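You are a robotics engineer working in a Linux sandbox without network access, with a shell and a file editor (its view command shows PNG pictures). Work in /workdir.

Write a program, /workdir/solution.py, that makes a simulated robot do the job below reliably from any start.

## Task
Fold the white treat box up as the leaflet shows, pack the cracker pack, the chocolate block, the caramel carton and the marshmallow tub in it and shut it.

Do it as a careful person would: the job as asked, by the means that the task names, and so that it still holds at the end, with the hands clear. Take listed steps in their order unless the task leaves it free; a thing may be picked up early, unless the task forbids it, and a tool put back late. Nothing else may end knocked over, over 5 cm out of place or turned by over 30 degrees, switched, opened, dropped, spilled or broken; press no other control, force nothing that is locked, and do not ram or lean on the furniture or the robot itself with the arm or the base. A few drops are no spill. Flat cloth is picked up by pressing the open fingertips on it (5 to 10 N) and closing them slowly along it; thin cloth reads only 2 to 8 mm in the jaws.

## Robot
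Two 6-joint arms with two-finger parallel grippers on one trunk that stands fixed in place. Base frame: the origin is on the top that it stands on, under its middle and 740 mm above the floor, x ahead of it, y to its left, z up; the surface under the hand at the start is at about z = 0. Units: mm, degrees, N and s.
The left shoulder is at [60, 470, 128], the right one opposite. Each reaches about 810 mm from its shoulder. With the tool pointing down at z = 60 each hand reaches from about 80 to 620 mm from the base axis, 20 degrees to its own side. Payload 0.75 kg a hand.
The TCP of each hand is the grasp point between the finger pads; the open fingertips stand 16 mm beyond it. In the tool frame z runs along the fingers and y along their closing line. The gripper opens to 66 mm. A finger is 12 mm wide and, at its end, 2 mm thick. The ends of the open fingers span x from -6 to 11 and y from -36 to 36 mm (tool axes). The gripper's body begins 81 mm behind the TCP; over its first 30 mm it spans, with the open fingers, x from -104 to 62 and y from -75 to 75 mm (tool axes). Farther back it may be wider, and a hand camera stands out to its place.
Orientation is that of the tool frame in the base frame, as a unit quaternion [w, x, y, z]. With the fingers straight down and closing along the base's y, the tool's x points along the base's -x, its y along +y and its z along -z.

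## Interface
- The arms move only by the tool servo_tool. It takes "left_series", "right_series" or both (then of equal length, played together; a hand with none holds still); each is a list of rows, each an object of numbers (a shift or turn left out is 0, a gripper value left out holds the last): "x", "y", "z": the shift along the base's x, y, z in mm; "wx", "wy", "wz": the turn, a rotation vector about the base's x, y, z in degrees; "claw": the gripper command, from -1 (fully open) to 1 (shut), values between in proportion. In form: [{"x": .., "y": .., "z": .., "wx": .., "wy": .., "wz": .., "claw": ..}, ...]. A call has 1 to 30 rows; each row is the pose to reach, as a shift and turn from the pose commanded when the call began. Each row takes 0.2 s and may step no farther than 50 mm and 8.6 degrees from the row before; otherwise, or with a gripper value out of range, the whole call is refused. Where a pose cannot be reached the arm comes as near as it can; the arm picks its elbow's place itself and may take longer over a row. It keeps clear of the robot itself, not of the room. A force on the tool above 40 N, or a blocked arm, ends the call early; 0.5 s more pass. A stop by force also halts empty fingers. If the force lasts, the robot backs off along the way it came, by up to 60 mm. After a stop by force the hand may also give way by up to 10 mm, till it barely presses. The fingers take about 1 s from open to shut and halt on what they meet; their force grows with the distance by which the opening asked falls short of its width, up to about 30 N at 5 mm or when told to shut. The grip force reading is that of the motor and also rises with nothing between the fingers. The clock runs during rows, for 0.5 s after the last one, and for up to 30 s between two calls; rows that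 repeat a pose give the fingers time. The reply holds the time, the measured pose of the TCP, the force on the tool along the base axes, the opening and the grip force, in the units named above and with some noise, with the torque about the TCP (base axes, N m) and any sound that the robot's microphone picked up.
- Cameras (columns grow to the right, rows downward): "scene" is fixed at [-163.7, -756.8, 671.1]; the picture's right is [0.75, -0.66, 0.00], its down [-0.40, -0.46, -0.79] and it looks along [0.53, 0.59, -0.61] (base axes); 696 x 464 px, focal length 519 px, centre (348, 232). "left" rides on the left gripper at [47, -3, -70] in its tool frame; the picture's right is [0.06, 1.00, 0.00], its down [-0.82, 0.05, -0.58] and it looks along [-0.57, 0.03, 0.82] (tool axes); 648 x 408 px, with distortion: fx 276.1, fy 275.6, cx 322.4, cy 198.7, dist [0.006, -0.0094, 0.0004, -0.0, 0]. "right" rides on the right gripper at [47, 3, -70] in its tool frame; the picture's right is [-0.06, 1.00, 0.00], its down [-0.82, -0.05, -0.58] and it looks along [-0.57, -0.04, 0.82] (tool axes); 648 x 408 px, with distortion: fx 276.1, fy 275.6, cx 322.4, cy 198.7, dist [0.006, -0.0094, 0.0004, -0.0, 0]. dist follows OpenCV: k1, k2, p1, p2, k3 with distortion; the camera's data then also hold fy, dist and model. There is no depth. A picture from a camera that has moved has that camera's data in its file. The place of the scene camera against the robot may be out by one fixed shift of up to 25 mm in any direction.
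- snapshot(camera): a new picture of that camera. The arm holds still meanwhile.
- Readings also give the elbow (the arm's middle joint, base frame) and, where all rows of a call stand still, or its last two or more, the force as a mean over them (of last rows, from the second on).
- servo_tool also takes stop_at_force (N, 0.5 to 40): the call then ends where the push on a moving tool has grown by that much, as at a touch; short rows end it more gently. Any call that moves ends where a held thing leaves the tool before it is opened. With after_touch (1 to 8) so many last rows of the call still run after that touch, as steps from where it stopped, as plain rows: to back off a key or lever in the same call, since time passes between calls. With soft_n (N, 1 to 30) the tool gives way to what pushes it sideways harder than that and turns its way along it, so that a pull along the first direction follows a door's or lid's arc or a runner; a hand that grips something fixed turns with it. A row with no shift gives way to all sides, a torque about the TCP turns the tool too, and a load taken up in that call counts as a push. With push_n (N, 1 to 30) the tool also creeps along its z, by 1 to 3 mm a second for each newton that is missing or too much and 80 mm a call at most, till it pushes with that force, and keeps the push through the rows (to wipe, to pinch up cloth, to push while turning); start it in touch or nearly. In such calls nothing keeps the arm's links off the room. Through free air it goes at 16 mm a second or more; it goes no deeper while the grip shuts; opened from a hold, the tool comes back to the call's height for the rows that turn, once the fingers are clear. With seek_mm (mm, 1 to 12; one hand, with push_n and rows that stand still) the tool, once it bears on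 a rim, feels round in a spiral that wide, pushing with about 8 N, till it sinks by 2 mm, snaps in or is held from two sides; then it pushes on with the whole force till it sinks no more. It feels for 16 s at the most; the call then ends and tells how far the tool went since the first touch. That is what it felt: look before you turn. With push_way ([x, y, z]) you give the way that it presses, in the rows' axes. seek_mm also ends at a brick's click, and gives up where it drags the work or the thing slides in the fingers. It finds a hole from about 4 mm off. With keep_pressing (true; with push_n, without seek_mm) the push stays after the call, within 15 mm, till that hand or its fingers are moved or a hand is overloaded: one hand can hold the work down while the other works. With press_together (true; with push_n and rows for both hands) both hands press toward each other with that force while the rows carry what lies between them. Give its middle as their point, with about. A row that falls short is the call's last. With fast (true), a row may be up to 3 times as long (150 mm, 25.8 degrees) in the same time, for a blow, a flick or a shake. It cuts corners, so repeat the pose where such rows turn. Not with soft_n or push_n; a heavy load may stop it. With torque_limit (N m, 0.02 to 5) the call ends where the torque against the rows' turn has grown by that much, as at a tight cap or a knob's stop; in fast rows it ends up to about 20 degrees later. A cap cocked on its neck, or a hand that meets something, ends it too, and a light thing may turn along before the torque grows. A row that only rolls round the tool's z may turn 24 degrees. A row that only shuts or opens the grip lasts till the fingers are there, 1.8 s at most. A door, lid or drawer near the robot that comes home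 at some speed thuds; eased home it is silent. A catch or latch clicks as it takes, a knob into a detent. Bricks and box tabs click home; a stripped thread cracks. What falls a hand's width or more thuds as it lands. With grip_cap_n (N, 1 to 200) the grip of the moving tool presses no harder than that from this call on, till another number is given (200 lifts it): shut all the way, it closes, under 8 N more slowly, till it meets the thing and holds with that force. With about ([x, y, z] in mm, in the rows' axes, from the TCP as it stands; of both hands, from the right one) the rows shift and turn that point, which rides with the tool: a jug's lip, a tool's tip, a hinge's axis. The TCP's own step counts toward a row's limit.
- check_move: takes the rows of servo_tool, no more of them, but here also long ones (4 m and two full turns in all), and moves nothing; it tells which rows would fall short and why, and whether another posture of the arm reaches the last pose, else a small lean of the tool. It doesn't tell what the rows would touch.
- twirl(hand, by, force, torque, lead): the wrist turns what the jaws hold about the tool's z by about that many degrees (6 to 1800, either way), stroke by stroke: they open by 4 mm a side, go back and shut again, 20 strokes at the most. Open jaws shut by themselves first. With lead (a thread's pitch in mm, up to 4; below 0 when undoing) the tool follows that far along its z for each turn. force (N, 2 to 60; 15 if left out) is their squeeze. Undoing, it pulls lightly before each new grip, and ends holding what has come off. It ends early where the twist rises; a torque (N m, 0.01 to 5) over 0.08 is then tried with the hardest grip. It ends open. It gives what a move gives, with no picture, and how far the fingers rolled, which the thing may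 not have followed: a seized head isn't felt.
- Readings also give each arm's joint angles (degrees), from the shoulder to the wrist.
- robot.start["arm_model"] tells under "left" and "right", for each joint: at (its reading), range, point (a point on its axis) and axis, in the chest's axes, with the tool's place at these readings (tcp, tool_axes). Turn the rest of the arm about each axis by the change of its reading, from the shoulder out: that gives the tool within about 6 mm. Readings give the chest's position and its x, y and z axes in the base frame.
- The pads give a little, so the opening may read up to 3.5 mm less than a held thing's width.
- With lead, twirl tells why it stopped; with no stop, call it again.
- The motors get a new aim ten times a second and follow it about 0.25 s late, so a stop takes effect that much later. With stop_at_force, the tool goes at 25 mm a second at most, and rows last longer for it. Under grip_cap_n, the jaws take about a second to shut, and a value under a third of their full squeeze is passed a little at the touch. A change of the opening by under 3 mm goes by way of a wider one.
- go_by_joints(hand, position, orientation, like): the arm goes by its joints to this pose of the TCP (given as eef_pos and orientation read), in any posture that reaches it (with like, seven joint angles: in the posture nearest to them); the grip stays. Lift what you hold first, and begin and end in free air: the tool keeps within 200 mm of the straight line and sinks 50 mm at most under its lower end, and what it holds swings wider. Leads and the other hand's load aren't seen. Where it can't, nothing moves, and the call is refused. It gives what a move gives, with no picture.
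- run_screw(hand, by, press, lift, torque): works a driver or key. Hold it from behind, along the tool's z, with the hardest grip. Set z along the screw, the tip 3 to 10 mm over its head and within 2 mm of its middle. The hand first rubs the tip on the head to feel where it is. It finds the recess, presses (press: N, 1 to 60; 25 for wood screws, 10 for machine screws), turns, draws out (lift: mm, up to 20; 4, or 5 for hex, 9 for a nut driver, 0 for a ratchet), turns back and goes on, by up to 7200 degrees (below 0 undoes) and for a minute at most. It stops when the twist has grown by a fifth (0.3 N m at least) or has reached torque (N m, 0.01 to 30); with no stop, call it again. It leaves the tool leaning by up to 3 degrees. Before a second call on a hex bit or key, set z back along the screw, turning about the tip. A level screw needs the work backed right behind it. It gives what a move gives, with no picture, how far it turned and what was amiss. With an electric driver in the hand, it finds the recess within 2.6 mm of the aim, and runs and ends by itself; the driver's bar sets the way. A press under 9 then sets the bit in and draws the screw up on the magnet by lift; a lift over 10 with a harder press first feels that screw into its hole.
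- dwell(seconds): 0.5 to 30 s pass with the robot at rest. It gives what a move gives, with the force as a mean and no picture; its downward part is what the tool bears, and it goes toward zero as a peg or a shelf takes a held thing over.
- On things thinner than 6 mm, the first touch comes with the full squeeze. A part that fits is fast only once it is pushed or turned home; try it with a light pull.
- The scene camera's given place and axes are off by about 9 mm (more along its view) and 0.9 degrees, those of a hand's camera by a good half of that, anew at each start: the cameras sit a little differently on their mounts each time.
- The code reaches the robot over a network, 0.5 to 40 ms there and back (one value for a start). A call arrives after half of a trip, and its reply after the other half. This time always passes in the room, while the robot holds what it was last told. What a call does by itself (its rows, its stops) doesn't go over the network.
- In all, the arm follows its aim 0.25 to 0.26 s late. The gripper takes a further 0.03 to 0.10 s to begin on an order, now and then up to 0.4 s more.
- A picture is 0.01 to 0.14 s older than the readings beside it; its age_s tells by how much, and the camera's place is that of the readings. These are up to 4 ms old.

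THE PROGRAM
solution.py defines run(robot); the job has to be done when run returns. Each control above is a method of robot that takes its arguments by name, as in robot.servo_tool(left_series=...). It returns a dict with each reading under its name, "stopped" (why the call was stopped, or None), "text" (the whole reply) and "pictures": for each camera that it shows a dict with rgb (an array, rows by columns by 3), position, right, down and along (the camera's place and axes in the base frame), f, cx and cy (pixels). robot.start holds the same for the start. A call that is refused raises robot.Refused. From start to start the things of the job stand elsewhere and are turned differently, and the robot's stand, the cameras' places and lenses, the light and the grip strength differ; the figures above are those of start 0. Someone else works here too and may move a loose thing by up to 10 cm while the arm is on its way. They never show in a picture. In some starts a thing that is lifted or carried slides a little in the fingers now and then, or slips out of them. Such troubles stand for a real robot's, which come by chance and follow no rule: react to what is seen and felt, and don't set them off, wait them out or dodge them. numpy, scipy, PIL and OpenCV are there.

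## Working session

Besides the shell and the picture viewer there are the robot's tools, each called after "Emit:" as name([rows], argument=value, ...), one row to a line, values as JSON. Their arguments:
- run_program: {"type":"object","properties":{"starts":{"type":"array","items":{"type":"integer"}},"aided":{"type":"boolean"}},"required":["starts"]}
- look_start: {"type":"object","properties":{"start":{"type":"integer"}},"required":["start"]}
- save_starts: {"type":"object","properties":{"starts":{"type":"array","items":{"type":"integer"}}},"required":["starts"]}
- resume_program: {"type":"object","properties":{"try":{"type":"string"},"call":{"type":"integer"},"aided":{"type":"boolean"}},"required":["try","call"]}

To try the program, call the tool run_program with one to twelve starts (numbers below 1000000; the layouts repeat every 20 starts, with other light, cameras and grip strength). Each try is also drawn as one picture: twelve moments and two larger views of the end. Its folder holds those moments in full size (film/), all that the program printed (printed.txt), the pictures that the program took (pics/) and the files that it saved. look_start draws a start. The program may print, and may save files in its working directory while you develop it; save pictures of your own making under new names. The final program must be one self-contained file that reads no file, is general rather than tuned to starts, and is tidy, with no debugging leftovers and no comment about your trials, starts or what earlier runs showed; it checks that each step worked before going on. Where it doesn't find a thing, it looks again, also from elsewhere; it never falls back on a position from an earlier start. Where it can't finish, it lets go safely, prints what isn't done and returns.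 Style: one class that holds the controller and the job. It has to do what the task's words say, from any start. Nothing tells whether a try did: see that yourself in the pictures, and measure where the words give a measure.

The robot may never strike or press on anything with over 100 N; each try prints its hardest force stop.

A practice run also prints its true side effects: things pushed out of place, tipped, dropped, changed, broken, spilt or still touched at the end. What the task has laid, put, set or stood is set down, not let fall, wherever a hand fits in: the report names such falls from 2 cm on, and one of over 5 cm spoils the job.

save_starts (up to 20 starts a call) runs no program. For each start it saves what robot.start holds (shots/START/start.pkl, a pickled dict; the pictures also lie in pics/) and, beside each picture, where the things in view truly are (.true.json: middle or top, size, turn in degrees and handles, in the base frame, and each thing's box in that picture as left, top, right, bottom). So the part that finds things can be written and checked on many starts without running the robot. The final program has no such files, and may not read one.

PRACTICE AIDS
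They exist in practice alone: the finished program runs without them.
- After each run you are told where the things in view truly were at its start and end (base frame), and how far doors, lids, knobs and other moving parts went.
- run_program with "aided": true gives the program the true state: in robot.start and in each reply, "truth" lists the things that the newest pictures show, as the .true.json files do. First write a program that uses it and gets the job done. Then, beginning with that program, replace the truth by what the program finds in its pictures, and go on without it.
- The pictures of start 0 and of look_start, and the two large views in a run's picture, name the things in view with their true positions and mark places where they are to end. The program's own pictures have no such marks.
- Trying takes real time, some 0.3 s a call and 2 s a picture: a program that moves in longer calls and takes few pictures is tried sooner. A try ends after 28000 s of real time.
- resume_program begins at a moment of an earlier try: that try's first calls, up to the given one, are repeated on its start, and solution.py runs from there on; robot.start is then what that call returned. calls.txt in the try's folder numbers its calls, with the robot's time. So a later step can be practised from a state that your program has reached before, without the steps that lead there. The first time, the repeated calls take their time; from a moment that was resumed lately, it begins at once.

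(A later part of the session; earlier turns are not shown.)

```bash
cd /workdir; ls tmp | head -50; ls runs/076_start366 | head; cat runs/076_start366/out.txt; cat src/tl.py src/sc.py src/load.py; ls runs/076_start366/pics | head -5; ls runs/076_start366/pics | wc -l
```

```text
008
1
10
11
14
3
a.png
all0
all1
b.png
d0.txt
d1.txt
lay.png
lifts.txt
log.pkl
m0.png
m12.png
m18.png
m6.png
out.txt
t3_0.pkl
t3_1.pkl
tab.py
tab2.py
treats.pkl
calls.txt
film
film.png
log.pkl
out.txt
pics
printed.txt
solution.py
56 cal True [9, 8] box [ 262.  -225.2  -21.7] shift [-5.6 -0.1 -0.3] res 0.28
0 #ffc survey
56 #ft survey
90 #sta l(cr66,1) l(ch2,18) !123 the chocolate block is no longer under the hand survey survey !167 the chocolate block is not to be seen survey survey !205 the chocolate block is not to be seen survey survey !247 the chocolate block is not to be seen survey survey !285 the chocolate block is not to be seen survey survey !323 the chocolate block is not to be seen survey survey !361 the chocolate block is not to be seen survey survey !403 the chocolate block is not to be seen survey survey !445 the chocolate block is not to be seen survey survey !483 the chocolate block is not to be seen survey survey !521 the chocolate block is not to be seen survey survey !559 the chocolate block is not to be seen survey survey !601 the chocolate block is not to be seen survey survey !643 the chocolate block is not to be seen survey survey !681 the chocolate block is not to be seen survey survey !719 the chocolate block is not to be seen survey survey !761 the chocolate block is not to be seen survey survey !803 the chocolate block is not to be seen survey survey !845 the chocolate block is not to be seen survey survey !887 the chocolate block is not to be seen survey survey !929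 the chocolate block is not to be seen survey survey !967 the chocolate block is not to be seen survey survey !1005 the chocolate block is not to be seen
1005 FAILED
# tl.py TRY from to : timeline with treats
from load import *
d=glob.glob(f'/workdir/runs/{sys.argv[1]}*')[0]; L=pickle.load(open(d+'/log.pkl','rb')); P={}
for l in L:
    if int(sys.argv[2])<=l['n']<=int(sys.argv[3]):
        o='%d %s t%.1f'%(l['n'],l['tag'],l.get('t',0))
        if 'left_eef_pos' in l: J=job(l); J.reading=l; o+=' %s off%s w%.0f F%.0f'%(J.pose(LEFT)[0].astype(int),(J.pose(LEFT)[0]-J.goal[LEFT][0]).round().astype(int),l['left_grip_width'],norm(np.array(l['left_force'])))
        for t in l.get('truth',[]):
            if t['name'] in TREATS:
                p=vec(*t['centre'],t['yaw'])
                if norm(p-P.get(t['name'],p))>1.5: o+=' %s%s'%(t['name'][:3],p.astype(int))
                P[t['name']]=p
        print(' '.join(o.split()))
# sc.py TRY:n:cam ... -> montage of the first snapshot of that camera at or after call n
from load import *
ims=[]
for a in sys.argv[1:]:
    d,n,c=a.split(':'); d=glob.glob(f'/workdir/runs/{d}*')[0]; L=pickle.load(open(d+'/log.pkl','rb')); snaps=[l for l in L if l['tag']=='snap']
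    files=sorted(glob.glob(d+'/pics/*.png'),key=lambda f:int(os.path.basename(f).split('_')[0]))[-len(snaps):]
    f=[f for f,l in zip(files,snaps) if l['n']>=int(n) and list(l['pictures'])[0][0]==c][0]; ims.append(cv2.resize(cv2.imread(f)[...,::-1],(648,420)))
mont(ims,min(2,len(ims)))
import pickle,sys,time,glob,json,os
exec(''.join(open(f).read() for f in sorted(glob.glob('/workdir/src/[a-h]_*.py'))))
np.set_printoptions(precision=1,suppress=True,linewidth=200)
def job(l):
    J=TreatBoxJob.__new__(TreatBoxJob); vars(J).update(pickle.loads(l['state'])[0]); J.rim,J.card_map=RIM; return J
RIM=TreatBoxJob.sample_card()
def load(d,only=None,final=True):
    """job at the end of a try, and its views (each with .n, .tbox, .tang, .log)"""
    L=pickle.load(open(d+'/log.pkl','rb')); J=job(L[-1]); V=[]
    files=sorted(glob.glob(d+'/pics/*.png'),key=lambda f:int(os.path.basename(f).split('_')[0])); snaps=[l for l in L if l['tag']=='snap']; files=files[len(files)-len(snaps):]; k=0
    for l in L:
        if 'left_eef_pos' in l: J.reading=l
        if l['tag']=='snap':
            (h,p),=l['pictures'].items(); f=files[k]; k+=1
            if h=='scene' or only and not only(l['n']): continue
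            p=dict(p,rgb=cv2.imread(f)[...,::-1]); v=J.view(h,p); v.n=l['n']; v.tbox=l['tbox']; v.tang=l['tang']; v.log=l; v.file=f; V.append(v)
    return J,V,L
def mont(ims,cols,sc=1,out='/workdir/tmp/a.png'):
    ims=[np.ascontiguousarray(i) for i in ims]
    while len(ims)%cols: ims.append(ims[0]*0)
    cv2.imwrite(out,cv2.resize(np.vstack([np.hstack(ims[k:k+cols]) for k in range(0,len(ims),cols)]).clip(0,255).astype('u1')[...,::-1],None,fx=sc,fy=sc,interpolation=cv2.INTER_AREA))
000_left.json
000_left.png
000_right.json
000_right.png
000_scene.json
898
```

View /workdir/start0/pics/000_scene.png

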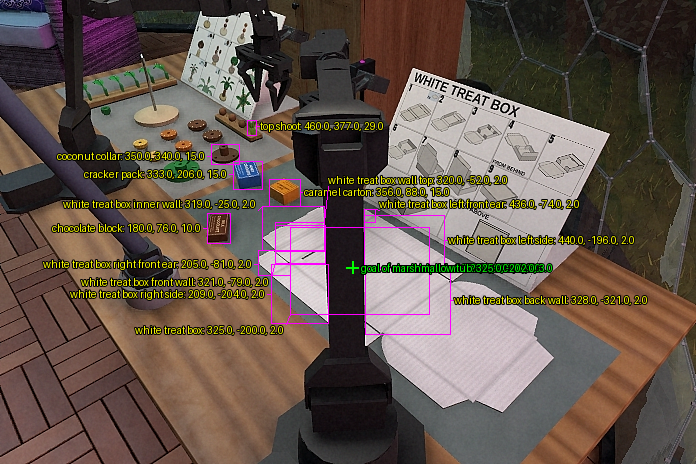

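```bash
cd /workdir/src; python - <<'E'
from load import *
J,V,L=load('/workdir/runs/076_start366',lambda n:120<=n<=167)
l=[l for l in L if l['n']==125][0]; J=job(l); 
print(J.treats, J.lane)
th={}
for l in L[:170]:
    for t in l.get('truth',[]): th[t['name']]=t
for n in TREATS: print(n,th[n]['centre'],th[n]['yaw'])
for k,t in th.items():
    if 'leaflet' in k or 'stand' in k or 'sheet' in k: print(k,t)
name='chocolate block'
for v in V:
    print(v.n,v.hand,v.place.round(),J.match_treat(v,name,v.place,330))
p=vec(487,41,-111)
print(J.choose_grip(name,p))
for hand in HANDS:
  for turn in (0,180):
    for lean in (0,-10,10,-20,20):
        tip,tool=J.grip_pose(name,p+turn*UP,lean); print(hand,turn,lean,round(J.merit(hand,tip,tool)),round(J.room(tip,tool)),J.inverse(hand,tip,tool),J.inverse(hand,tip+115*UP,tool))
E
python sc.py 076_start366:124:l 076_start366:134:l
```

```text
{'cracker pack': array([ 91.8, 191.7,  56. ]), 'chocolate block': array([419.2,  14.3, 256. ]), 'caramel carton': array([374.9, 172.1,  76. ]), 'marshmallow tub': array([515.5, 125. ,  56. ])} (np.float64(158.0), np.float64(446.0))
cracker pack [94.0, 191.0, 15.0] 56.0
chocolate block [492.0, 41.0, 10.0] -111.0
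caramel carton [378.0, 173.0, 15.0] 74.0
marshmallow tub [520.0, 128.0, 18.0] 55.0
box leaflet {'name': 'box leaflet', 'centre': [592.0, -226.0, 133.0], 'size': [420.0, 193.0, 265.0], 'yaw': -90.0, 'tilt': 0, 'foot_top_z': [0.0, 265.0]}
120 left [583. 273. 192.] (np.float64(0.19783048432237563), array([697. , 333.3, 264. ]))
123 left [421.   1. 138.] (np.float64(0.19844436570974952), array([479. ,  42.8,  80. ]))
128 left [110. 227. 205.] (np.float64(0.29237431024871696), array([ 88.3, 191.2,  56. ]))
130 left [110. 224. 178.] (np.float64(0.28388259121562043), array([ 88.4, 190. ,  56. ]))
133 left [419.   5. 211.] (np.float64(0.3768161679126667), array([487. ,  39.1, 248. ]))
135 left [419.   4. 187.] (np.float64(0.2584735805847508), array([485.3,  38.4, 248. ]))
137 left [409. -39. 226.] (np.float64(0.5406510375620281), array([487.1,  39. , 248. ]))
140 left [170. 340. 307.] (np.float64(0.2251559614248667), array([352.2, 337.9, 104. ]))
142 left [ 98. 229. 304.] (np.float64(0.32769848837141924), array([ 87.7, 191. ,  48. ]))
144 left [153.  42. 310.] (np.float64(0.3481896777987503), array([483.2,  25.5, 248. ]))
146 left [286.  73. 308.] (np.float64(0.5159919044237227), array([490. ,  41.1, 248. ]))
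148 left [307. 287. 308.] (np.float64(0.6988601745776856), array([488.6,  37.1, 248. ]))
150 left [258. 180. 306.] (np.float64(0.6445364327389473), array([489.8,  38.4, 248. ]))
152 left [154. 180. 306.] (np.float64(0.4381314415614815), array([485.8,  33.7, 248. ]))
155 right [ 172. -376.  313.] (np.float64(0.21150746924417055), array([-104.2, -266.1,   88. ]))
157 right [ 102. -268.  311.] (np.float64(0.18179979966531198), array([-16.4, -11.7,   0. ]))
159 right [156. -79. 310.] (np.float64(0.3289282475380921), array([ 88. , 204.9,  56. ]))
161 right [ 286. -109.  311.] (np.float64(0.2369780557830439), array([378.4, 171.2, 256. ]))
163 right [ 306. -324.  312.] (np.float64(0.24805012803704607), array([476.3,   8.1,  72. ]))
165 right [ 257. -219.  310.] (np.float64(0.6408412627710989), array([487. ,  37.1, 248. ]))
167 right [ 149. -216.  313.] (np.float64(0.1233198208393592), array([ 107.2, -324.3,  256. ]))
None
left 0 0 -1 -89 [nan nan nan nan nan nan] [nan nan nan nan nan nan]
left 0 -10 -1 -90 [ 42.3  62.   27.5   9.3  86.8 -68.9] [nan nan nan nan nan nan]
left 0 10 -1 -88 [nan nan nan nan nan nan] [nan nan nan nan nan nan]
left 0 -20 -1 -91 [ 39.1  56.6  40.2  19.4  77.6 -75.2] [nan nan nan nan nan nan]
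left 0 20 -1 -87 [nan nan nan nan nan nan] [nan nan nan nan nan nan]
left 180 0 -1 -90 [nan nan nan nan nan nan] [nan nan nan nan nan nan]
left 180 -10 -1 -90 [nan nan nan nan nan nan] [nan nan nan nan nan nan]
left 180 10 -1 -90 [ 41.6  60.3  31.    9.4  85.2 110.1] [nan nan nan nan nan nan]
left 180 -20 -1 -90 [nan nan nan nan nan nan] [nan nan nan nan nan nan]
left 180 20 -1 -90 [ 38.3  55.7  41.9  19.6  77.  103.8] [nan nan nan nan nan nan]
right 0 0 -1 -89 [nan nan nan nan nan nan] [nan nan nan nan nan nan]
right 0 -10 -1 -90 [nan nan nan nan nan nan] [nan nan nan nan nan nan]
right 0 10 -1 -88 [nan nan nan nan nan nan] [nan nan nan nan nan nan]
right 0 -20 -1 -91 [nan nan nan nan nan nan] [nan nan nan nan nan nan]
right 0 20 -1 -87 [ 47.8  63.8  26.    7.5  71.6 157.6] [nan nan nan nan nan nan]
right 180 0 -1 -90 [nan nan nan nan nan nan] [nan nan nan nan nan nan]
right 180 -10 -1 -90 [nan nan nan nan nan nan] [nan nan nan nan nan nan]
right 180 10 -1 -90 [nan nan nan nan nan nan] [nan nan nan nan nan nan]
right 180 -20 -1 -90 [nan nan nan nan nan nan] [nan nan nan nan nan nan]
right 180 20 -1 -90 [nan nan nan nan nan nan] [nan nan nan nan nan nan]
```

View /workdir/tmp/a.png

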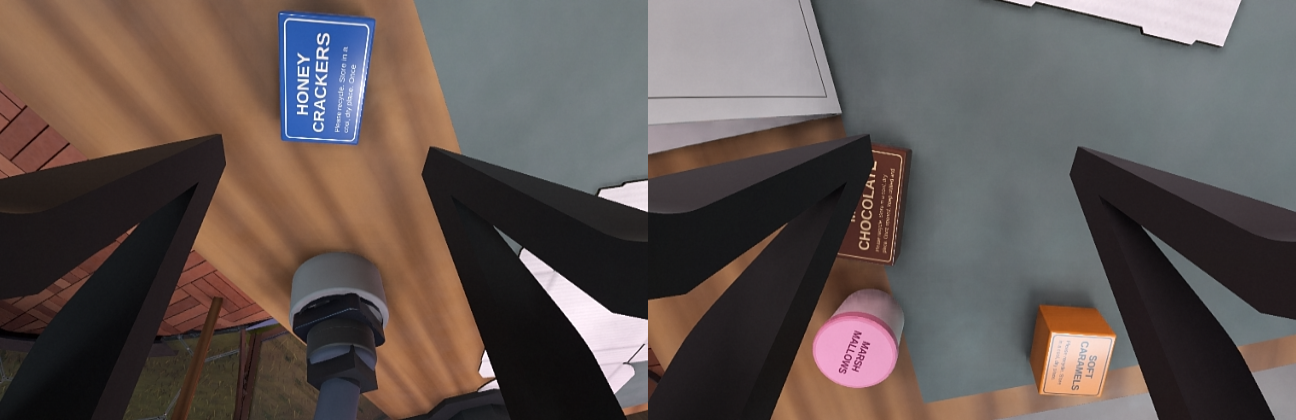

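```bash
cd /workdir; cp -r src src_076; cd src; cp ../src_oldorder/{dbg.py,dryfix.py,e_track.py,f_fold.py} .; cat ed.py; cat dryfix.py | head -60; cat dry.py; python - <<'E'
from ed import *
sub('f_fold.py','''    def hold(self, hand, x, y, tool, force, z=CARD):
        """Holds the card down with the open fingertips."""''','''    def hold(self, hand, x, y, tool, force, z=CARD, opening=OPEN):
        """Holds the card down with both fingertips."""''')
sub('f_fold.py','self.travel(hand, *self.at(x, y, z + 25, tool)[:2])','self.travel(hand, *self.at(x, y, z + 25, tool, opening)[:3])')
sub('f_fold.py','if not self.slide(place, 25):','if not self.slide(place, 20):')
sub('f_fold.py','(101, 103, 102, 98)','(103, 103, 102, 98)')
sub('f_fold.py','max(23, .36 * bend','max(28, .36 * bend')
sub('f_fold.py','rot(x=35) @ ACROSS[RIGHT], 20)','rot(x=35) @ ACROSS[RIGHT], 20, opening=20)')
E
sed -n 345,385p f_fold.py; cat ../runs/076_start361/out.txt ../runs/076_start364/out.txt | cut -c1-400; cat ../runs/073_start359/out.txt | cut -c1-400
```

```text
def sub(f,a,b,cnt=1):
    s=open(f).read(); assert a in s,(f,a); open(f,'w').write(s.replace(a,b,cnt))
def between(f,a,b,new):
    s=open(f).read(); i=s.index(a); j=s.index(b,i) if b else len(s); open(f,'w').write(s[:i]+new+s[j:])
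D=S.Dev
def _cal(s,v,d): s.shift=0; s.box=np.array(s.box); s.box[2]=S.wrap(s.box[2]); return True
D.calibrate_on=_cal
D.lift=0
D.view=lambda s,h,p:None
D.fit_box=lambda s,v,p,d:True
def _true(s,n):
    T=s.__dict__.setdefault('T',{})
    if n not in T: t=s.robot.th[n]; T[n]=S.vec(*t['centre'][:2],t['yaw'])
    return T[n]
D.spot_treat=lambda s,n,v:[_true(s,n)]
D.match_treat=lambda s,v,n,*a:(.9,_true(s,n))
def _spots(s,v):
    g=np.array([(x,y,0) for x in range(-100,700,12) for y in range(-250,550,12)],float)
    g[:,2]=np.min([S.norm(g[:,:2])-80,S.norm(g[:,:2]-[60,470])-110,S.norm(g[:,:2]-np.clip(g[:,:2],[130,200],[470,900])),S.norm(g[:,:2]-np.clip(g[:,:2],[440,-900],[900,100])),390-g[:,1]],0); return g
D.bare_spots=_spots
def wrapm(name,after):
    f=getattr(D,name)
    def g(s,*a): r=f(s,*a); after(s,*a); return r
    setattr(D,name,g)
wrapm('carry',lambda s,n,g,t,h:s.T.update({n:t}))
def _st(s,h,tool,c,o,L,st,*a):
    n=([k for k,p in S.PANELS.items() if p[1]==tuple(c)]+['inner wall'])[0]; s.angles[n]=20 if st<6 else 50 if st<40 else 75 if st<70 else 93
wrapm('stroke',_st)
wrapm('turn_ear',lambda s,h,n:s.angles.update({n:90}))
wrapm('pinch_front',lambda s:s.angles.update({'front wall':90,'wall top':90,'inner wall':90}))
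wrapm('swing_back_wall',lambda s,*a:s.angles.update({'back wall':40}))
wrapm('move_both',lambda *a:0) if 0 else 0
_as=D.astride
def _astride(s,*a,**k): s.angles.update({'back wall':90,'lid':90}); return _as(s,*a,**k)
D.astride=_astride
S.Spy.before=lambda s:setattr(s,'n',s.n+1)
D.holding=lambda s:True
_steps=D.steps
def _st2(s):
    S.CUR=s
    for t in _steps(s):
        s.title=t[0]
        if S.FULL or t[0].split()[0] in('finding','setting','sliding','packing'):
            if 'packing' in t[0] and not S.FULL: s.box=S.LID_PLACE+(20,0,0)
            yield t
D.steps=_st2
# kinematic dry run: dry.py layout [try call]
import sys,pickle,json,glob,numpy as np,os
sys.path.insert(0,'/workdir'); sys.path.insert(0,'/workdir/dev'); os.makedirs('/workdir/tmp/'+sys.argv[1],exist_ok=True); os.chdir('/workdir/tmp/'+sys.argv[1])
import solution as S, base0 as K, geo
from scipy.spatial import cKDTree
class R:
    Refused=KeyError
    def __init__(s,st):
        s.start=pickle.load(open(f'/workdir/shots/{st}/start.pkl','rb')); s.start['truth']=sum([json.load(open(f))['things'] for f in glob.glob(f'/workdir/shots/{st}/pics/*.true.json')],[]); s.n=0; pics=s.start['pictures']; s.st=st
        if len(sys.argv)>2: s.start=[l for l in pickle.load(open(glob.glob(f'/workdir/runs/{sys.argv[2]}*/log.pkl')[0],'rb')) if l['n']<=int(sys.argv[3]) and 'left_eef_pos' in l][-1]; s.n=int(sys.argv[3])
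        s.p={h:(np.array(s.start[h+'_eef_pos']),K.q2R(s.start[h+'_orientation'])) for h in K.SH}; s.q={h:np.delete(s.start[h+'_joint angles'],2) for h in K.SH}; s.cur=dict(s.start); s.cur['pictures']=pics
        s.p={h:K.fk(h,q+K.SAG*K.grav(h,q)) for h,q in s.q.items()}
    def servo_tool(s,**k):
        s.n+=1; p0=dict(s.p); N=max(len(k.get(h+'_series',[])) for h in K.SH); m=dict(gap=99,z=99,leaf=99,pole=99,dq=0,q4=99)
        for i in range(N):
            for h in K.SH:
                if h+'_series' not in k: continue
                r=k[h+'_series'][i]; n=(p0[h][0]+[r[c] for c in 'xyz'],K.rv([r['w'+c] for c in 'xyz'])@p0[h][1])
                assert np.linalg.norm(n[0]-s.p[h][0])<50 and np.linalg.norm(K.vr(n[1]@s.p[h][1].T))<8.6,(s.n,i)
                s.p[h]=n; q=K.ik(h,*n,s.q[h]); m['dq']=max(m['dq'],abs(q-s.q[h]).max()); m['q4']=min(m['q4'],abs(q[4])); s.q[h]=q; n=K.fk(h,q-K.SAG*K.grav(h,q))
                s.cur[h+'_eef_pos']=n[0]; s.cur[h+'_orientation']=K.Rot.from_matrix(n[1]).as_quat()[[3,0,1,2]]; s.cur[h+'_grip_width']=min(66,(1-r['claw'])*33+9)
            B={h:(geo.BODY+[0,0,16])@s.p[h][1].T+s.p[h][0] for h in K.SH}; a=np.vstack(list(B.values()))
            m['gap']=min(m['gap'],cKDTree(B['left']).query(B['right'],distance_upper_bound=99)[0].min()); m['z']=min(m['z'],a[:,2].min()); m['leaf']=min(m['leaf'],s.leaf(np.vstack([a]+[(geo.fingers(66)+[0,0,16])@s.p[h][1].T+s.p[h][0] for h in K.SH]))); m['pole']=min(m['pole'],np.hypot(a[:,0]+.3*a[:,2],a[:,1]).min()-30)
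        bad={k:round(v) for k,v in m.items() if (v>dict(xmax=425,dq=22)[k] if k in('xmax','dq') else v<15)}
        for k,v in bad.items(): key=(S.CUR.title.replace(' the',''),k); BAD[key]=(max if k=='dq' else min)(BAD.get(key,v),v)
        return dict(s.cur)
    def leaf(s,a):
        t=[t for t in s.start['truth'] if t['name']=='box leaflet']
        if not t: return 99
        p=(a-[*t[0]['centre'][:2],0])@S.rot(z=t[0]['yaw']+90); return np.max([(-96.5+.73*p[:,2]-p[:,0])*.8,abs(p[:,1])-210,p[:,2]-265],0).min()
    def snapshot(s,camera): s.n+=1; return dict(s.cur)
    def dwell(s,seconds): s.n+=1; return dict(s.cur)
exec(open('/workdir/dev/base1.py').read().split('TIP=')[0],vars(K))
S.Dev.spot_blank=lambda s,v:s.robot.box
S.Dev.calibrate_on=lambda s,v,d:True
if os.path.exists('/workdir/src/dryfix.py'): exec(open('/workdir/src/dryfix.py').read())
for st in (range(int(sys.argv[1][3]),20,2) if sys.argv[1][:3]=='all' else [int(sys.argv[1])]):
    BAD={}; S.FULL=st in(1,3) or len(sys.argv[1])<3; S.run(R(st)); print(st,*['%s:%s=%d;'%(*k,v) for k,v in BAD.items()]); o=open('out.txt').read()
    if 'Error' in o or '!' in o or 'DONE' not in o: print(st,*[l[:230] for l in o.split('\n') if '!' in l],o[-400:] if 'Error' in o else '',sep='\n')
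print('dry done')
        return not self.slide(BODY_PLACE, 20) and self.calibrate(7, 3)

    def steps(self):
        """Each step looks at how things stand: it returns True if it is done, or else works on."""
        yield "finding the flat card", 3, self.find_blank
        yield "finding the treats", 3, self.find_treats
        yield "setting the treats aside", 24, self.clear_work_space
        yield "sliding the card to the middle", 12, self.centre_blank
        for flank in FLANK:
            yield (f"raising the {flank} side", 25, self.fold, flank + " side", ACROSS[RIGHT],
                   BODY_PLACE + ASIDE[flank], 83, 156, 27)
        for flank in FLANK:
            yield (f"turning the {flank} front ear in", 8, self.fold_ear, flank + " front ear",
                   BODY_PLACE + ASIDE[flank])
        yield "creasing the inner wall", 10, self.crease_inner_wall
        yield "rolling the front wall over the ears", 10, self.lock_front
        yield "pressing the tabs home", 5, self.press_tabs
        yield "making room for the lid", 8, self.clear_work_space
        for flank in FLANK:
            yield (f"turning the {flank} back ear in", 8, self.fold_ear, flank + " back ear",
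                   LID_PLACE + 3 * ASIDE["far"])
        for flank in FLANK:
            yield (f"creasing the {flank} wing", 25, self.fold, flank + " wing", ACROSS[RIGHT],
                   LID_PLACE + ASIDE[flank], 88, 176)
        yield "creasing the flap", 25, self.fold, "flap", DOWN, LID_PLACE + ASIDE["near"], 58, 110
        yield "raising the back wall", 6, self.raise_back
        yield "packing the treats", 24, self.pack_treats
        yield "shutting the lid", 5, self.shut

    def run(self):
        steps = list(self.steps())
        for done, (_, attempts, step, *arguments) in enumerate(steps):
            if not self.persist(attempts, step, *arguments):
                print("Not done:", ", ".join(title for title, *_ in steps[done:]))
                break
        for hand in HANDS:
            with suppress(InterruptedError, self.robot.Refused):
                self.let_go()
                self.stand_by(hand)

    def persist(self, attempts, step, *arguments):
56 cal True [9, 8] box [ 151.  -191.   -10.3] shift [-2.  -0.4 -0.1] res 0.47
0 #ffc survey
56 #ft survey
87 #sta l(cr63,1) l(ch54,1) l(ma70,1)
238 cal True [7, 7] box [241.1 -85.4  -1.3] shift [-1.6 -1.1 -0.3] res 0.62
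180 #sctm | slide |
333 ! row 5 (right hand): left the tool  LS135
238 #rfs | |LS12 |LS25 |LS40 slide | |LS70 |LS80 |LS84
359 #rns | slide | |RS14 |RS32 |RS70 |RS80 |RS85
463 #tfbei | slide | |LS81 LBE93
508 #tffei | |LFE93
568 ! row 24 (right hand): left the tool  RS91 LFE91 RBE172
535 #tnbei | slide | |RS82 RBE92
595 ! row 24 (left hand): left the tool  LS84 RS91 RFE172 LBE74
581 #tnfei | |RS84 RFE91
640 ! row 4 (left hand): left the tool  IW14
608 #puiw | slide | | |IW25
663 #rfwoe | |LS89 RS89 FW90 WT76 IW103 WT~102/76
713 !  click, click WT89 IW90
703 #pth |
715 #mrfl
767 ! row 3 (right hand): left the tool  FL23
732 #puf | slide | |
776 #rbw | |LID40 FL38 BW~31/-0 |LID24 BW~18/-0 | BW~18/-0 | BW~19/-0 slide |LID2
920 FAILED
56 cal True [7, 8] box [ 194.3 -268.8   -3. ] shift [ 2.5  0.6 -0.1] res 0.25
0 #ffc survey
56 #ft survey
89 #sta l(cr68,1) r(ch62,0) l(ch66,1) l(ca59,2) l(ma76,0)
300 cal True [7, 7] box [253.6 -76.3   0.3] shift [2.6 0.5 0.3] res 0.29
230 #sctm | slide | slide |
300 #rfs | slide | |LS14 |LS30 |LS67 |LS79 |LS84
483 ! row 5 (right hand): left the tool  RS131
499 ! row 5 (right hand): left the tool  RS137
405 #rns | slide | |RS14 |RS32 |RS68 |RS79 |RS83 RS~73/83
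509 #tfbei | slide | |LS81 LBE92
554 #tffei | |LFE91
581 #tnbei | slide | |RS81 LFE87 RBE92
627 #tnfei | |LS84 RFE90 LBE72
654 #puiw | |IW14
676 #rfwoe | |LS89 RS89 LFE90 FW90 WT79 IW100 IW~84/100
726 !  click, click WT89 IW90
716 #pth |
728 #mrfl
745 #puf | slide | |FL17 |FL31
923 ! row 4 (right hand): left the tool  LID76
924 ! row 4 (right hand): left the tool  BW2 LID59
803 #rbw | |LID19 FL57 BW~14/-0 |LID22 FL62 BW~16/-0 |FL66 BW~16/-0 |FL69 BW~15/-0 !923 stopped in row 4 (right hand): the held thing left |BW-0 ERR[  2 -51   0] share0.32 | BW~25/-0 slide
952 FAILED
56 cal True [7, 8] box [ 232.8 -153.7  -29.8] shift [ 5.2 -0.5  0.3] res 0.41
0 #ffc survey
56 #ft survey
125 ! row 5 (left hand): left the tool  
88 #sta l l !125 stopped in row 5 (left hand): the held thing left  l
255 cal True [7, 7] box [248.5 -74.9  -3.5] shift [ 6.5 -0.6  0.1] res 0.52
179 #sctm | slide | slide |
347 ! row 5 (right hand): left the tool  LS141
255 #rfs | |LS9 |LS25 |LS36 |LS69 |LS80 |LS84
357 #rns | slide | |RS14 |RS31 |RS69 |RS79 |RS82 |RS85
477 #tffei | LFE~-4/-10 slide | |LS81 LFE94
533 ! row 7 (right hand):  at 43 N   
523 #tnfei | RFE~-4/-11 !533 force | RFE~-4/-11 |RS82 RFE92
564 #ciw | |IW14
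614 !  click, click LS89 RS89 LFE90 RFE90 FW90 WT81 IW99
586 #rfwoe | |
626 #pth |
638 #mrfl
658 #tfbei |WT89 IW90 slide | |LBE90 LBE~95/90
705 #tnbei | |RBE92
731 #cfw | slide | |LW16 |LW39 slide | |LW80 |LW98
841 #cnw | slide | |RW18 |RW62 |RW95
925 ! row 5 (right hand):  at 41 N   
937 ! row 5 (right hand):  at 40 N   
915 #cf | !925 force | !937 force | |FL8 |FL34 |FL61
991 #rbw | slide | |BW21 LID-4 RW90
1044 #pt | l !1063 the cracker pack is not in the hand | l | l | l | l |
1225 #sl | |BW90 LID60 |BW88 LID94 FL85
1265 DONE t=2310
```

```bash
cd /workdir/src; python - <<'E'
from ed import *
between('f_fold.py','''        for flank in FLANK:
            yield (f"turning the {flank} front ear in"''','''        yield "creasing the inner wall"''','''        for ear in "far front ear", "near front ear", "near back ear", "far back ear":
            yield f"turning the {ear} in", 8, self.fold_ear, ear, BODY_PLACE + ASIDE[ear.split()[0]]
''')
sub('f_fold.py','''            yield (f"turning the {flank} back ear in", 8''','''            yield (f"checking the {flank} back ear", 8''')
sub('f_fold.py','over the ears", 10,','over the ears", 12,')
sub('d_treats.py','''    def inspect(self, name, pose):''','''    def draw_near(self, name, pose):
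        """Drags a treat that lies too far off to be gripped toward the nearer arm, by its top."""
        hand = min(HANDS, key=lambda hand: norm((pose - SHOULDER[hand])[:2]))
        bearing = rot(z=atan2(*(pose - SHOULDER[hand])[1::-1]))
        tool, top, back = bearing @ rot(y=-32) @ DOWN, (TREATS[name].size[2] + 4) * UP, -bearing[:, 0]
        above = placed(pose, top + 60 * UP) + 20 * back
        if not self.reachable(hand, above, tool, 5):
            return pose
        self.stand_by(OTHER[hand])
        self.travel(hand, above, tool, over=85)
        score, seen = self.match_treat(self.look(hand), name, pose, 40)
        if score < .42:
            return pose
        tip = placed(seen, top)
        self.approach(hand, (tip + 14 * UP, tool, 24))
        self.move(hand, (tip, tool), (tip, tool, 24, -7 * UP), (tip, tool, 24, 4 * back - 7 * UP),
                  (tip + 70 * back, tool), step=5)
        self.move(hand, (tip + 70 * back + 20 * UP, tool, 24, NO_FORCE), step=10)
        return seen + 70 * back

    def inspect(self, name, pose):''')
sub('d_treats.py','''            grip = self.choose_grip(name, pose)
            if grip is None:
                return None
            hand, turn, lean = grip
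            tip, tool = self.grip_pose(name, pose + turn * UP, lean)
            tip = tip + height''','''            if self.choose_grip(name, pose) is None:
                pose = self.draw_near(name, pose)
            grip = self.choose_grip(name, pose)
            if grip is None:
                return None
            hand, turn, lean = grip
            tip, tool = self.grip_pose(name, pose + turn * UP, lean)
            tip = tip + height''')
sub('dbg.py','''    def glance(s,*a):''','''    def draw_near(s,n,p):
        r=super().draw_near(n,p); s.note+=' draw%s%s'%(n[:2],r.astype(int) if r is not p else '-'); return r
    def glance(s,*a):''')
E
cat st.py; python st.py ../runs/076_start366 123; ./mk.sh state.py x8.py; python - <<'E'
from load import *
L=pickle.load(open('/workdir/runs/076_start366/log.pkl','rb')); J=job(L[125])
for d in range(560,760,20):
    b=rot(z=-45); tool=b@rot(y=-32)@DOWN; p=SHOULDER[LEFT]*(1,1,0)+d*b[:,0]
    print(d,J.inverse(LEFT,p+23*UP,tool),J.reachable(LEFT,p+83*UP-20*b[:,0],tool,5),[J.choose_grip('chocolate block',vec(p[0],p[1],y)) for y in (-45,0,45)])
E
```

```text
import sys,pickle,glob
L=pickle.load(open(glob.glob(f'/workdir/runs/{sys.argv[1]}*/log.pkl')[0],'rb'))
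l=[l for l in L if l['n']==int(sys.argv[2])][-1]
open('/workdir/src/state.py','w').write('STATE=%r\n'%l['state'].hex())
560 [45.  27.7 94.6 -0.  25.7  0. ] True [('left', 0, -10), ('left', 180, 10), ('left', 180, 0)]
580 [45.  30.9 88.8 -0.  28.3 -0. ] True [('left', 0, -20), ('left', 180, 20), None]
600 [45.  34.3 82.7 -0.  31.   0. ] True [('left', 0, -20), ('left', 180, 20), None]
620 [45. 38. 76. -0. 34. -0.] True [('left', 0, -20), ('left', 180, 20), None]
640 [45.  41.9 68.6 -0.  37.4  0. ] True [None, None, None]
660 [45.  46.4 60.3 -0.  41.4 -0. ] True [None, None, None]
680 [45.  51.6 50.3 -0.  46.1 -0. ] True [None, None, None]
700 [45.  58.5 36.8 -0.  52.7  0. ] True [None, None, None]
720 [nan nan nan nan nan nan] True [None, None, None]
740 [nan nan nan nan nan nan] False [None, None, None]
```

```bash
cd /workdir/src; python st.py 076_start366 123 && ./mk.sh state.py x8.py; ls -la state.py
```

```text
-rw-r--r-- 1 agent agent 233659 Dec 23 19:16 state.py
```

Emit:
resume_program(try="076_start366", call=123, aided=true)

```text
start 366: the program ran to its end; ended at 509 s after 102 calls; force stops 0; side effects: none; picture: runs/077_start366/film.png
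truly, at the start (base frame, mm): white treat box middle [268.0, -225.0, 2.0], turned 159.0 degrees; cracker pack middle [148.0, 14.0, 15.0], turned 56.0 degrees; white treat box inside top [267.0, -227.0, 3.0], turned 159.0 degrees; chocolate block middle [424.0, 17.0, 10.0], turned -103.0 degrees; caramel carton middle [378.0, 173.0, 15.0], turned 74.0 degrees; marshmallow tub middle [520.0, 128.0, 18.0], turned 55.0 degrees; white treat box left side middle [375.0, -267.0, 2.0], turned to 0.0 degrees (shut 90.0, open 0.0); white treat box inner wall middle [331.0, -62.0, 2.0], turned to 0.0 degrees (shut 90.0, open 0.0); white treat box wall top middle [322.0, -87.0, 2.0], turned to -0.0 degrees (shut 90.0, open 0.0); white treat box left front ear middle [420.0, -153.0, 2.0], turned to -0.0 degrees (shut 90.0, open 0.0); white treat box left back ear middle [331.0, -379.0, 2.0], turned to 0.0 degrees (shut 90.0, open 0.0); white treat box front wall middle [312.0, -113.0, 2.0], turned to -0.0 degrees (shut 90.0, open 0.0); white treat box back wall middle [224.0, -338.0, 2.0], turned to -0.0 degrees (shut 90.0, open 0.0); box leaflet middle [592.0, -226.0, 133.0], turned -90.0 degrees; white treat box right front ear middle [205.0, -69.0, 2.0], turned to -0.0 degrees (shut 90.0, open 0.0); white treat box right side middle [160.0, -183.0, 2.0], turned to 0.0 degrees (shut 90.0, open 0.0)
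truly, at the end (base frame, mm): white treat box middle [268.0, -225.0, 2.0], turned 159.0 degrees; cracker pack middle [94.0, 191.0, 15.0], turned 56.0 degrees; white treat box inside top [267.0, -227.0, 3.0], turned 159.0 degrees; chocolate block middle [577.0, 281.0, 10.0], turned -52.0 degrees; caramel carton middle [104.0, 288.0, 15.0], turned 75.0 degrees; marshmallow tub middle [520.0, 128.0, 18.0], turned 55.0 degrees; white treat box back wall middle [224.0, -338.0, 2.0], turned to -0.0 degrees (shut 90.0, open 0.0); white treat box left back ear middle [331.0, -379.0, 2.0], turned to 0.0 degrees (shut 90.0, open 0.0); top shoot middle [460.0, 377.0, 29.0], turned -90.0 degrees; white treat box left side middle [375.0, -267.0, 2.0], turned to 0.0 degrees (shut 90.0, open 0.0); white treat box lid middle [181.0, -445.0, 2.0], turned to 0.0 degrees (shut 90.0, open 0.0); white treat box right back ear middle [116.0, -295.0, 2.0], turned to 0.0 degrees (shut 90.0, open 0.0); white treat box left lid wing middle [279.0, -487.0, 2.0], turned to 0.0 degrees (shut 90.0, open 0.0); coconut collar middle [350.0, 340.0, 15.0], turned -90.0 degrees; white treat box right side middle [160.0, -183.0, 2.0], turned to 0.0 degrees (shut 90.0, open 0.0); white treat box inner wall middle [331.0, -62.0, 2.0], turned to 0.0 degrees (shut 90.0, open 0.0)
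truly, parts that move: white treat box left side turns from 90 (shut) to 0 (open) degrees: 0 at the start, 0 to 0 on the way, 0 at the end; white treat box inner wall turns from 90 (shut) to 0 (open) degrees: 0 at the start, 0 to 0 on the way, 0 at the end; white treat box wall top turns from 90 (shut) to 0 (open) degrees: -0 at the start, -0 to -0 on the way, -0 at the end; white treat box left front ear turns from 90 (shut) to 0 (open) degrees: -0 at the start, -0 to -0 on the way, -0 at the end; white treat box left back ear turns from 90 (shut) to 0 (open) degrees: 0 at the start, 0 to 0 on the way, 0 at the end; white treat box front wall turns from 90 (shut) to 0 (open) degrees: -0 at the start, -0 to -0 on the way, -0 at the end; white treat box back wall turns from 90 (shut) to 0 (open) degrees: -0 at the start, -0 to -0 on the way, -0 at the end; white treat box right front ear turns from 90 (shut) to 0 (open) degrees: -0 at the start, -0 to -0 on the way, -0 at the end
```

```bash
cd /workdir/src; cat ../runs/077_start366/out.txt; python tl.py 077 135 175
```

```text
123 #sta drawch[438  88 248] l(ch54,1) l(ca28,1) !176 the caramel carton is no longer under the hand l(ca30,1)
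135 snap t0.0
136 move t303.6 [472 52 81] off[ 0 0 -2] w66 F6
137 snap t0.0
138 move t305.8 [487 38 37] off[0 1 1] w24 F1
139 move t310.7 [436 88 23] off[-2 1 1] w24 F8 cho[ 441 90 9 -111]
140 move t312.1 [437 87 42] off[-1 -1 0] w24 F5 cho[ 440 92 10 -111]
141 move t317.4 [446 112 101] off[-1 -1 0] w66 F3
142 snap t0.0
143 move t322.3 [567 279 96] off[-3 0 1] w66 F3
144 snap t0.0
145 move t327.6 [436 89 71] off[ 0 -3 6] w66 F5
146 move t329.2 [434 91 46] off[-1 -1 3] w66 F7
147 snap t0.0
148 move t332.6 [435 94 2] off[-1 2 -3] w66 F10
149 move t340.1 [436 93 3] off[ 0 1 -2] w39 F5 cho[ 438 92 10 -112]
150 move t341.7 [433 93 44] off[-2 1 -7] w39 F6 cho[ 436 92 51 -112]
151 move t345.2 [569 280 47] off[ 0 1 -4] w39 F4 cho[575 282 53 -51]
152 move t346.6 [568 281 35] off[-2 2 -4] w39 F7 cho[574 282 42 -52]
153 move t348.3 [572 279 15] off[ 3 -1 1] w39 F3 cho[578 280 21 -52]
154 move t349.9 [571 279 6] off[1 0 2] w39 F8 cho[577 281 12 -52]
155 move t351.6 [571 279 7] off[1 0 2] w50 F6 cho[577 281 10 -52]
156 move t353.9 [571 278 100] off[ 1 -2 0] w50 F5
157 move t360.6 [231 214 116] off[2 0 4] w50 F10
158 move t364.1 [ 92 188 118] off[2 0 0] w66 F3
159 snap t0.0
160 move t366.1 [ 92 186 95] off[ 2 -2 2] w66 F3
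161 snap t0.0
162 move t373.9 [399 248 107] off[ 0 0 -1] w66 F11
163 move t377.4 [569 281 118] off[1 0 3] w66 F10
164 snap t0.0
165 move t379.2 [571 278 94] off[1 0 4] w66 F0
166 snap t0.0
167 move t387.2 [413 188 114] off[ 1 -1 1] w66 F14
168 move t389.5 [375 167 119] off[1 0 1] w66 F3
169 snap t0.0
170 move t391.4 [374 166 94] off[ 1 -2 1] w66 F7
171 snap t0.0
172 move t396.0 [106 285 100] off[ 3 -1 2] w66 F3
173 snap t0.0
174 move t400.9 [376 167 71] off[ 3 -1 3] w66 F4
175 move t402.5 [376 166 46] off[ 2 -2 0] w66 F10
```

View /workdir/runs/077_start366/film.png

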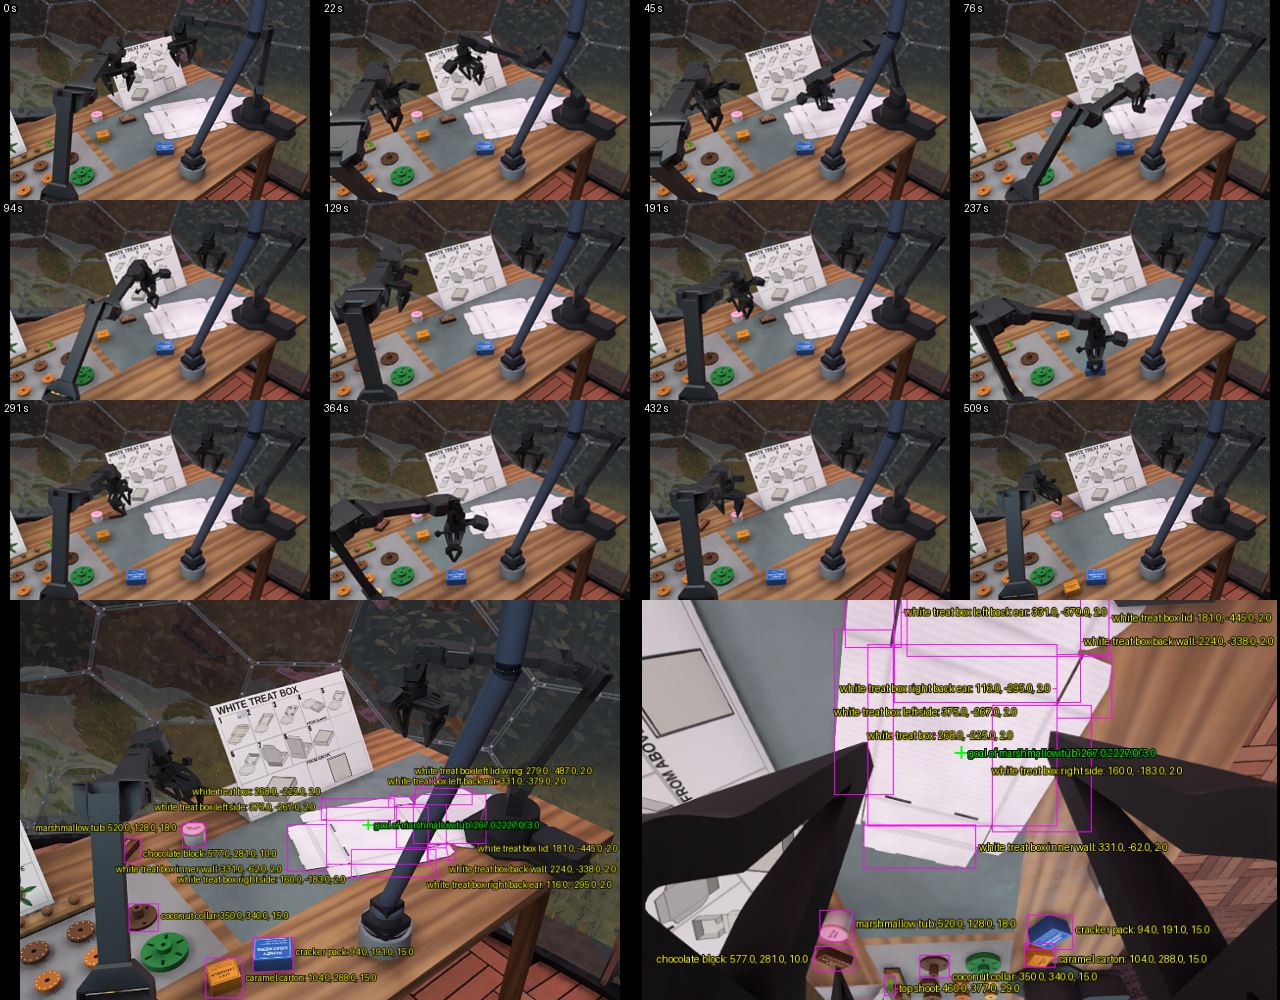

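```bash
cd /workdir/src; python sc.py 077:171:l 077:176:l; grep -oh '([a-z][a-z][0-9]*,[0-9]*)' ../runs/07[4-7]*/out.txt | sort | tr '\n' ' '
```

```text
(ca1,0) (ca11,0) (ca11,0) (ca14,4) (ca28,1) (ca30,1) (ca44,2) (ca51,1) (ca56,1) (ca59,2) (ca60,1) (ch2,18) (ch50,1) (ch52,1) (ch54,1) (ch54,1) (ch60,0) (ch62,0) (ch62,2) (ch64,0) (ch66,1) (ch68,1) (ch68,1) (cr58,0) (cr61,1) (cr63,1) (cr65,1) (cr66,1) (cr68,1) (cr69,0) (cr69,1) (cr74,1) (ma0,42) (ma58,1) (ma69,1) (ma70,1) (ma74,0) (ma74,0) (ma75,1) (ma76,0) 
```

View /workdir/tmp/a.png

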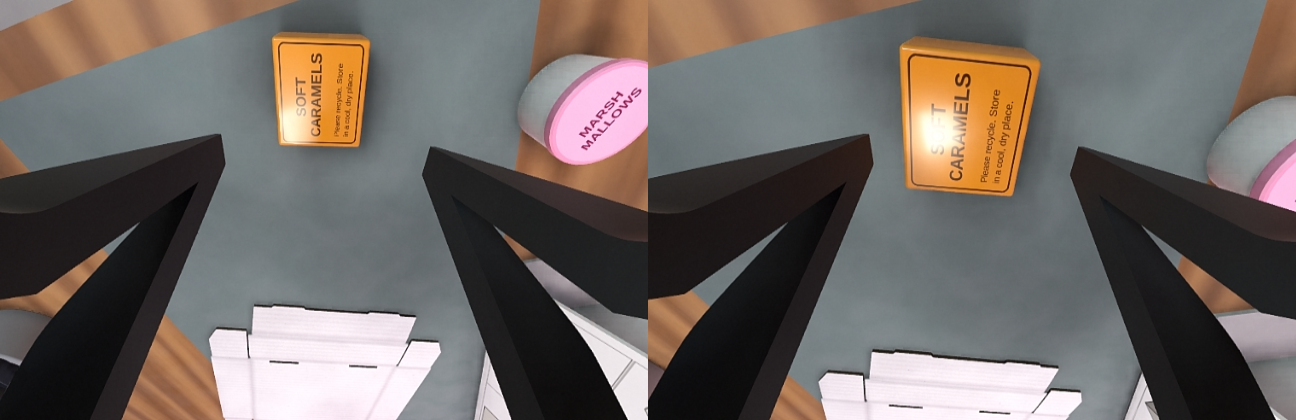

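```bash
cd /workdir/src; python - <<'E'
from ed import *
sub('d_treats.py','if score < .3 or norm((seen - self.treats[name])[:2]) > 8:','if score < .2 - self.attempt / 100 or norm((seen - self.treats[name])[:2]) > 8:')
E
./mk.sh x2.py; timeout 500 python dry.py 1
```

```text
1 raising far side:z=5; raising near side:z=12; turning near back ear in:gap=10; turning far back ear in:gap=10;
1

dry done
```

```bash
cd /workdir; ls runs | tail -3; tail -3 solution.py; grep -n "def draw_near" solution.py; grep -n "checking the" solution.py
```

```text
076_start364
076_start366
077_start366
    except Exception: j.say("".join(l for l in traceback.format_exc().splitlines(True) if "^^" not in l and "nix" not in l)[-900:])
    finally: j.robot.before(); pickle.dump(j.robot.log,open('log.pkl','wb'))
def experiment(j): j.play()
789:    def draw_near(self, name, pose):
1532:    def draw_near(s,n,p):
1422:            yield (f"checking the {flank} back ear", 8, self.fold_ear, flank + " back ear",
```

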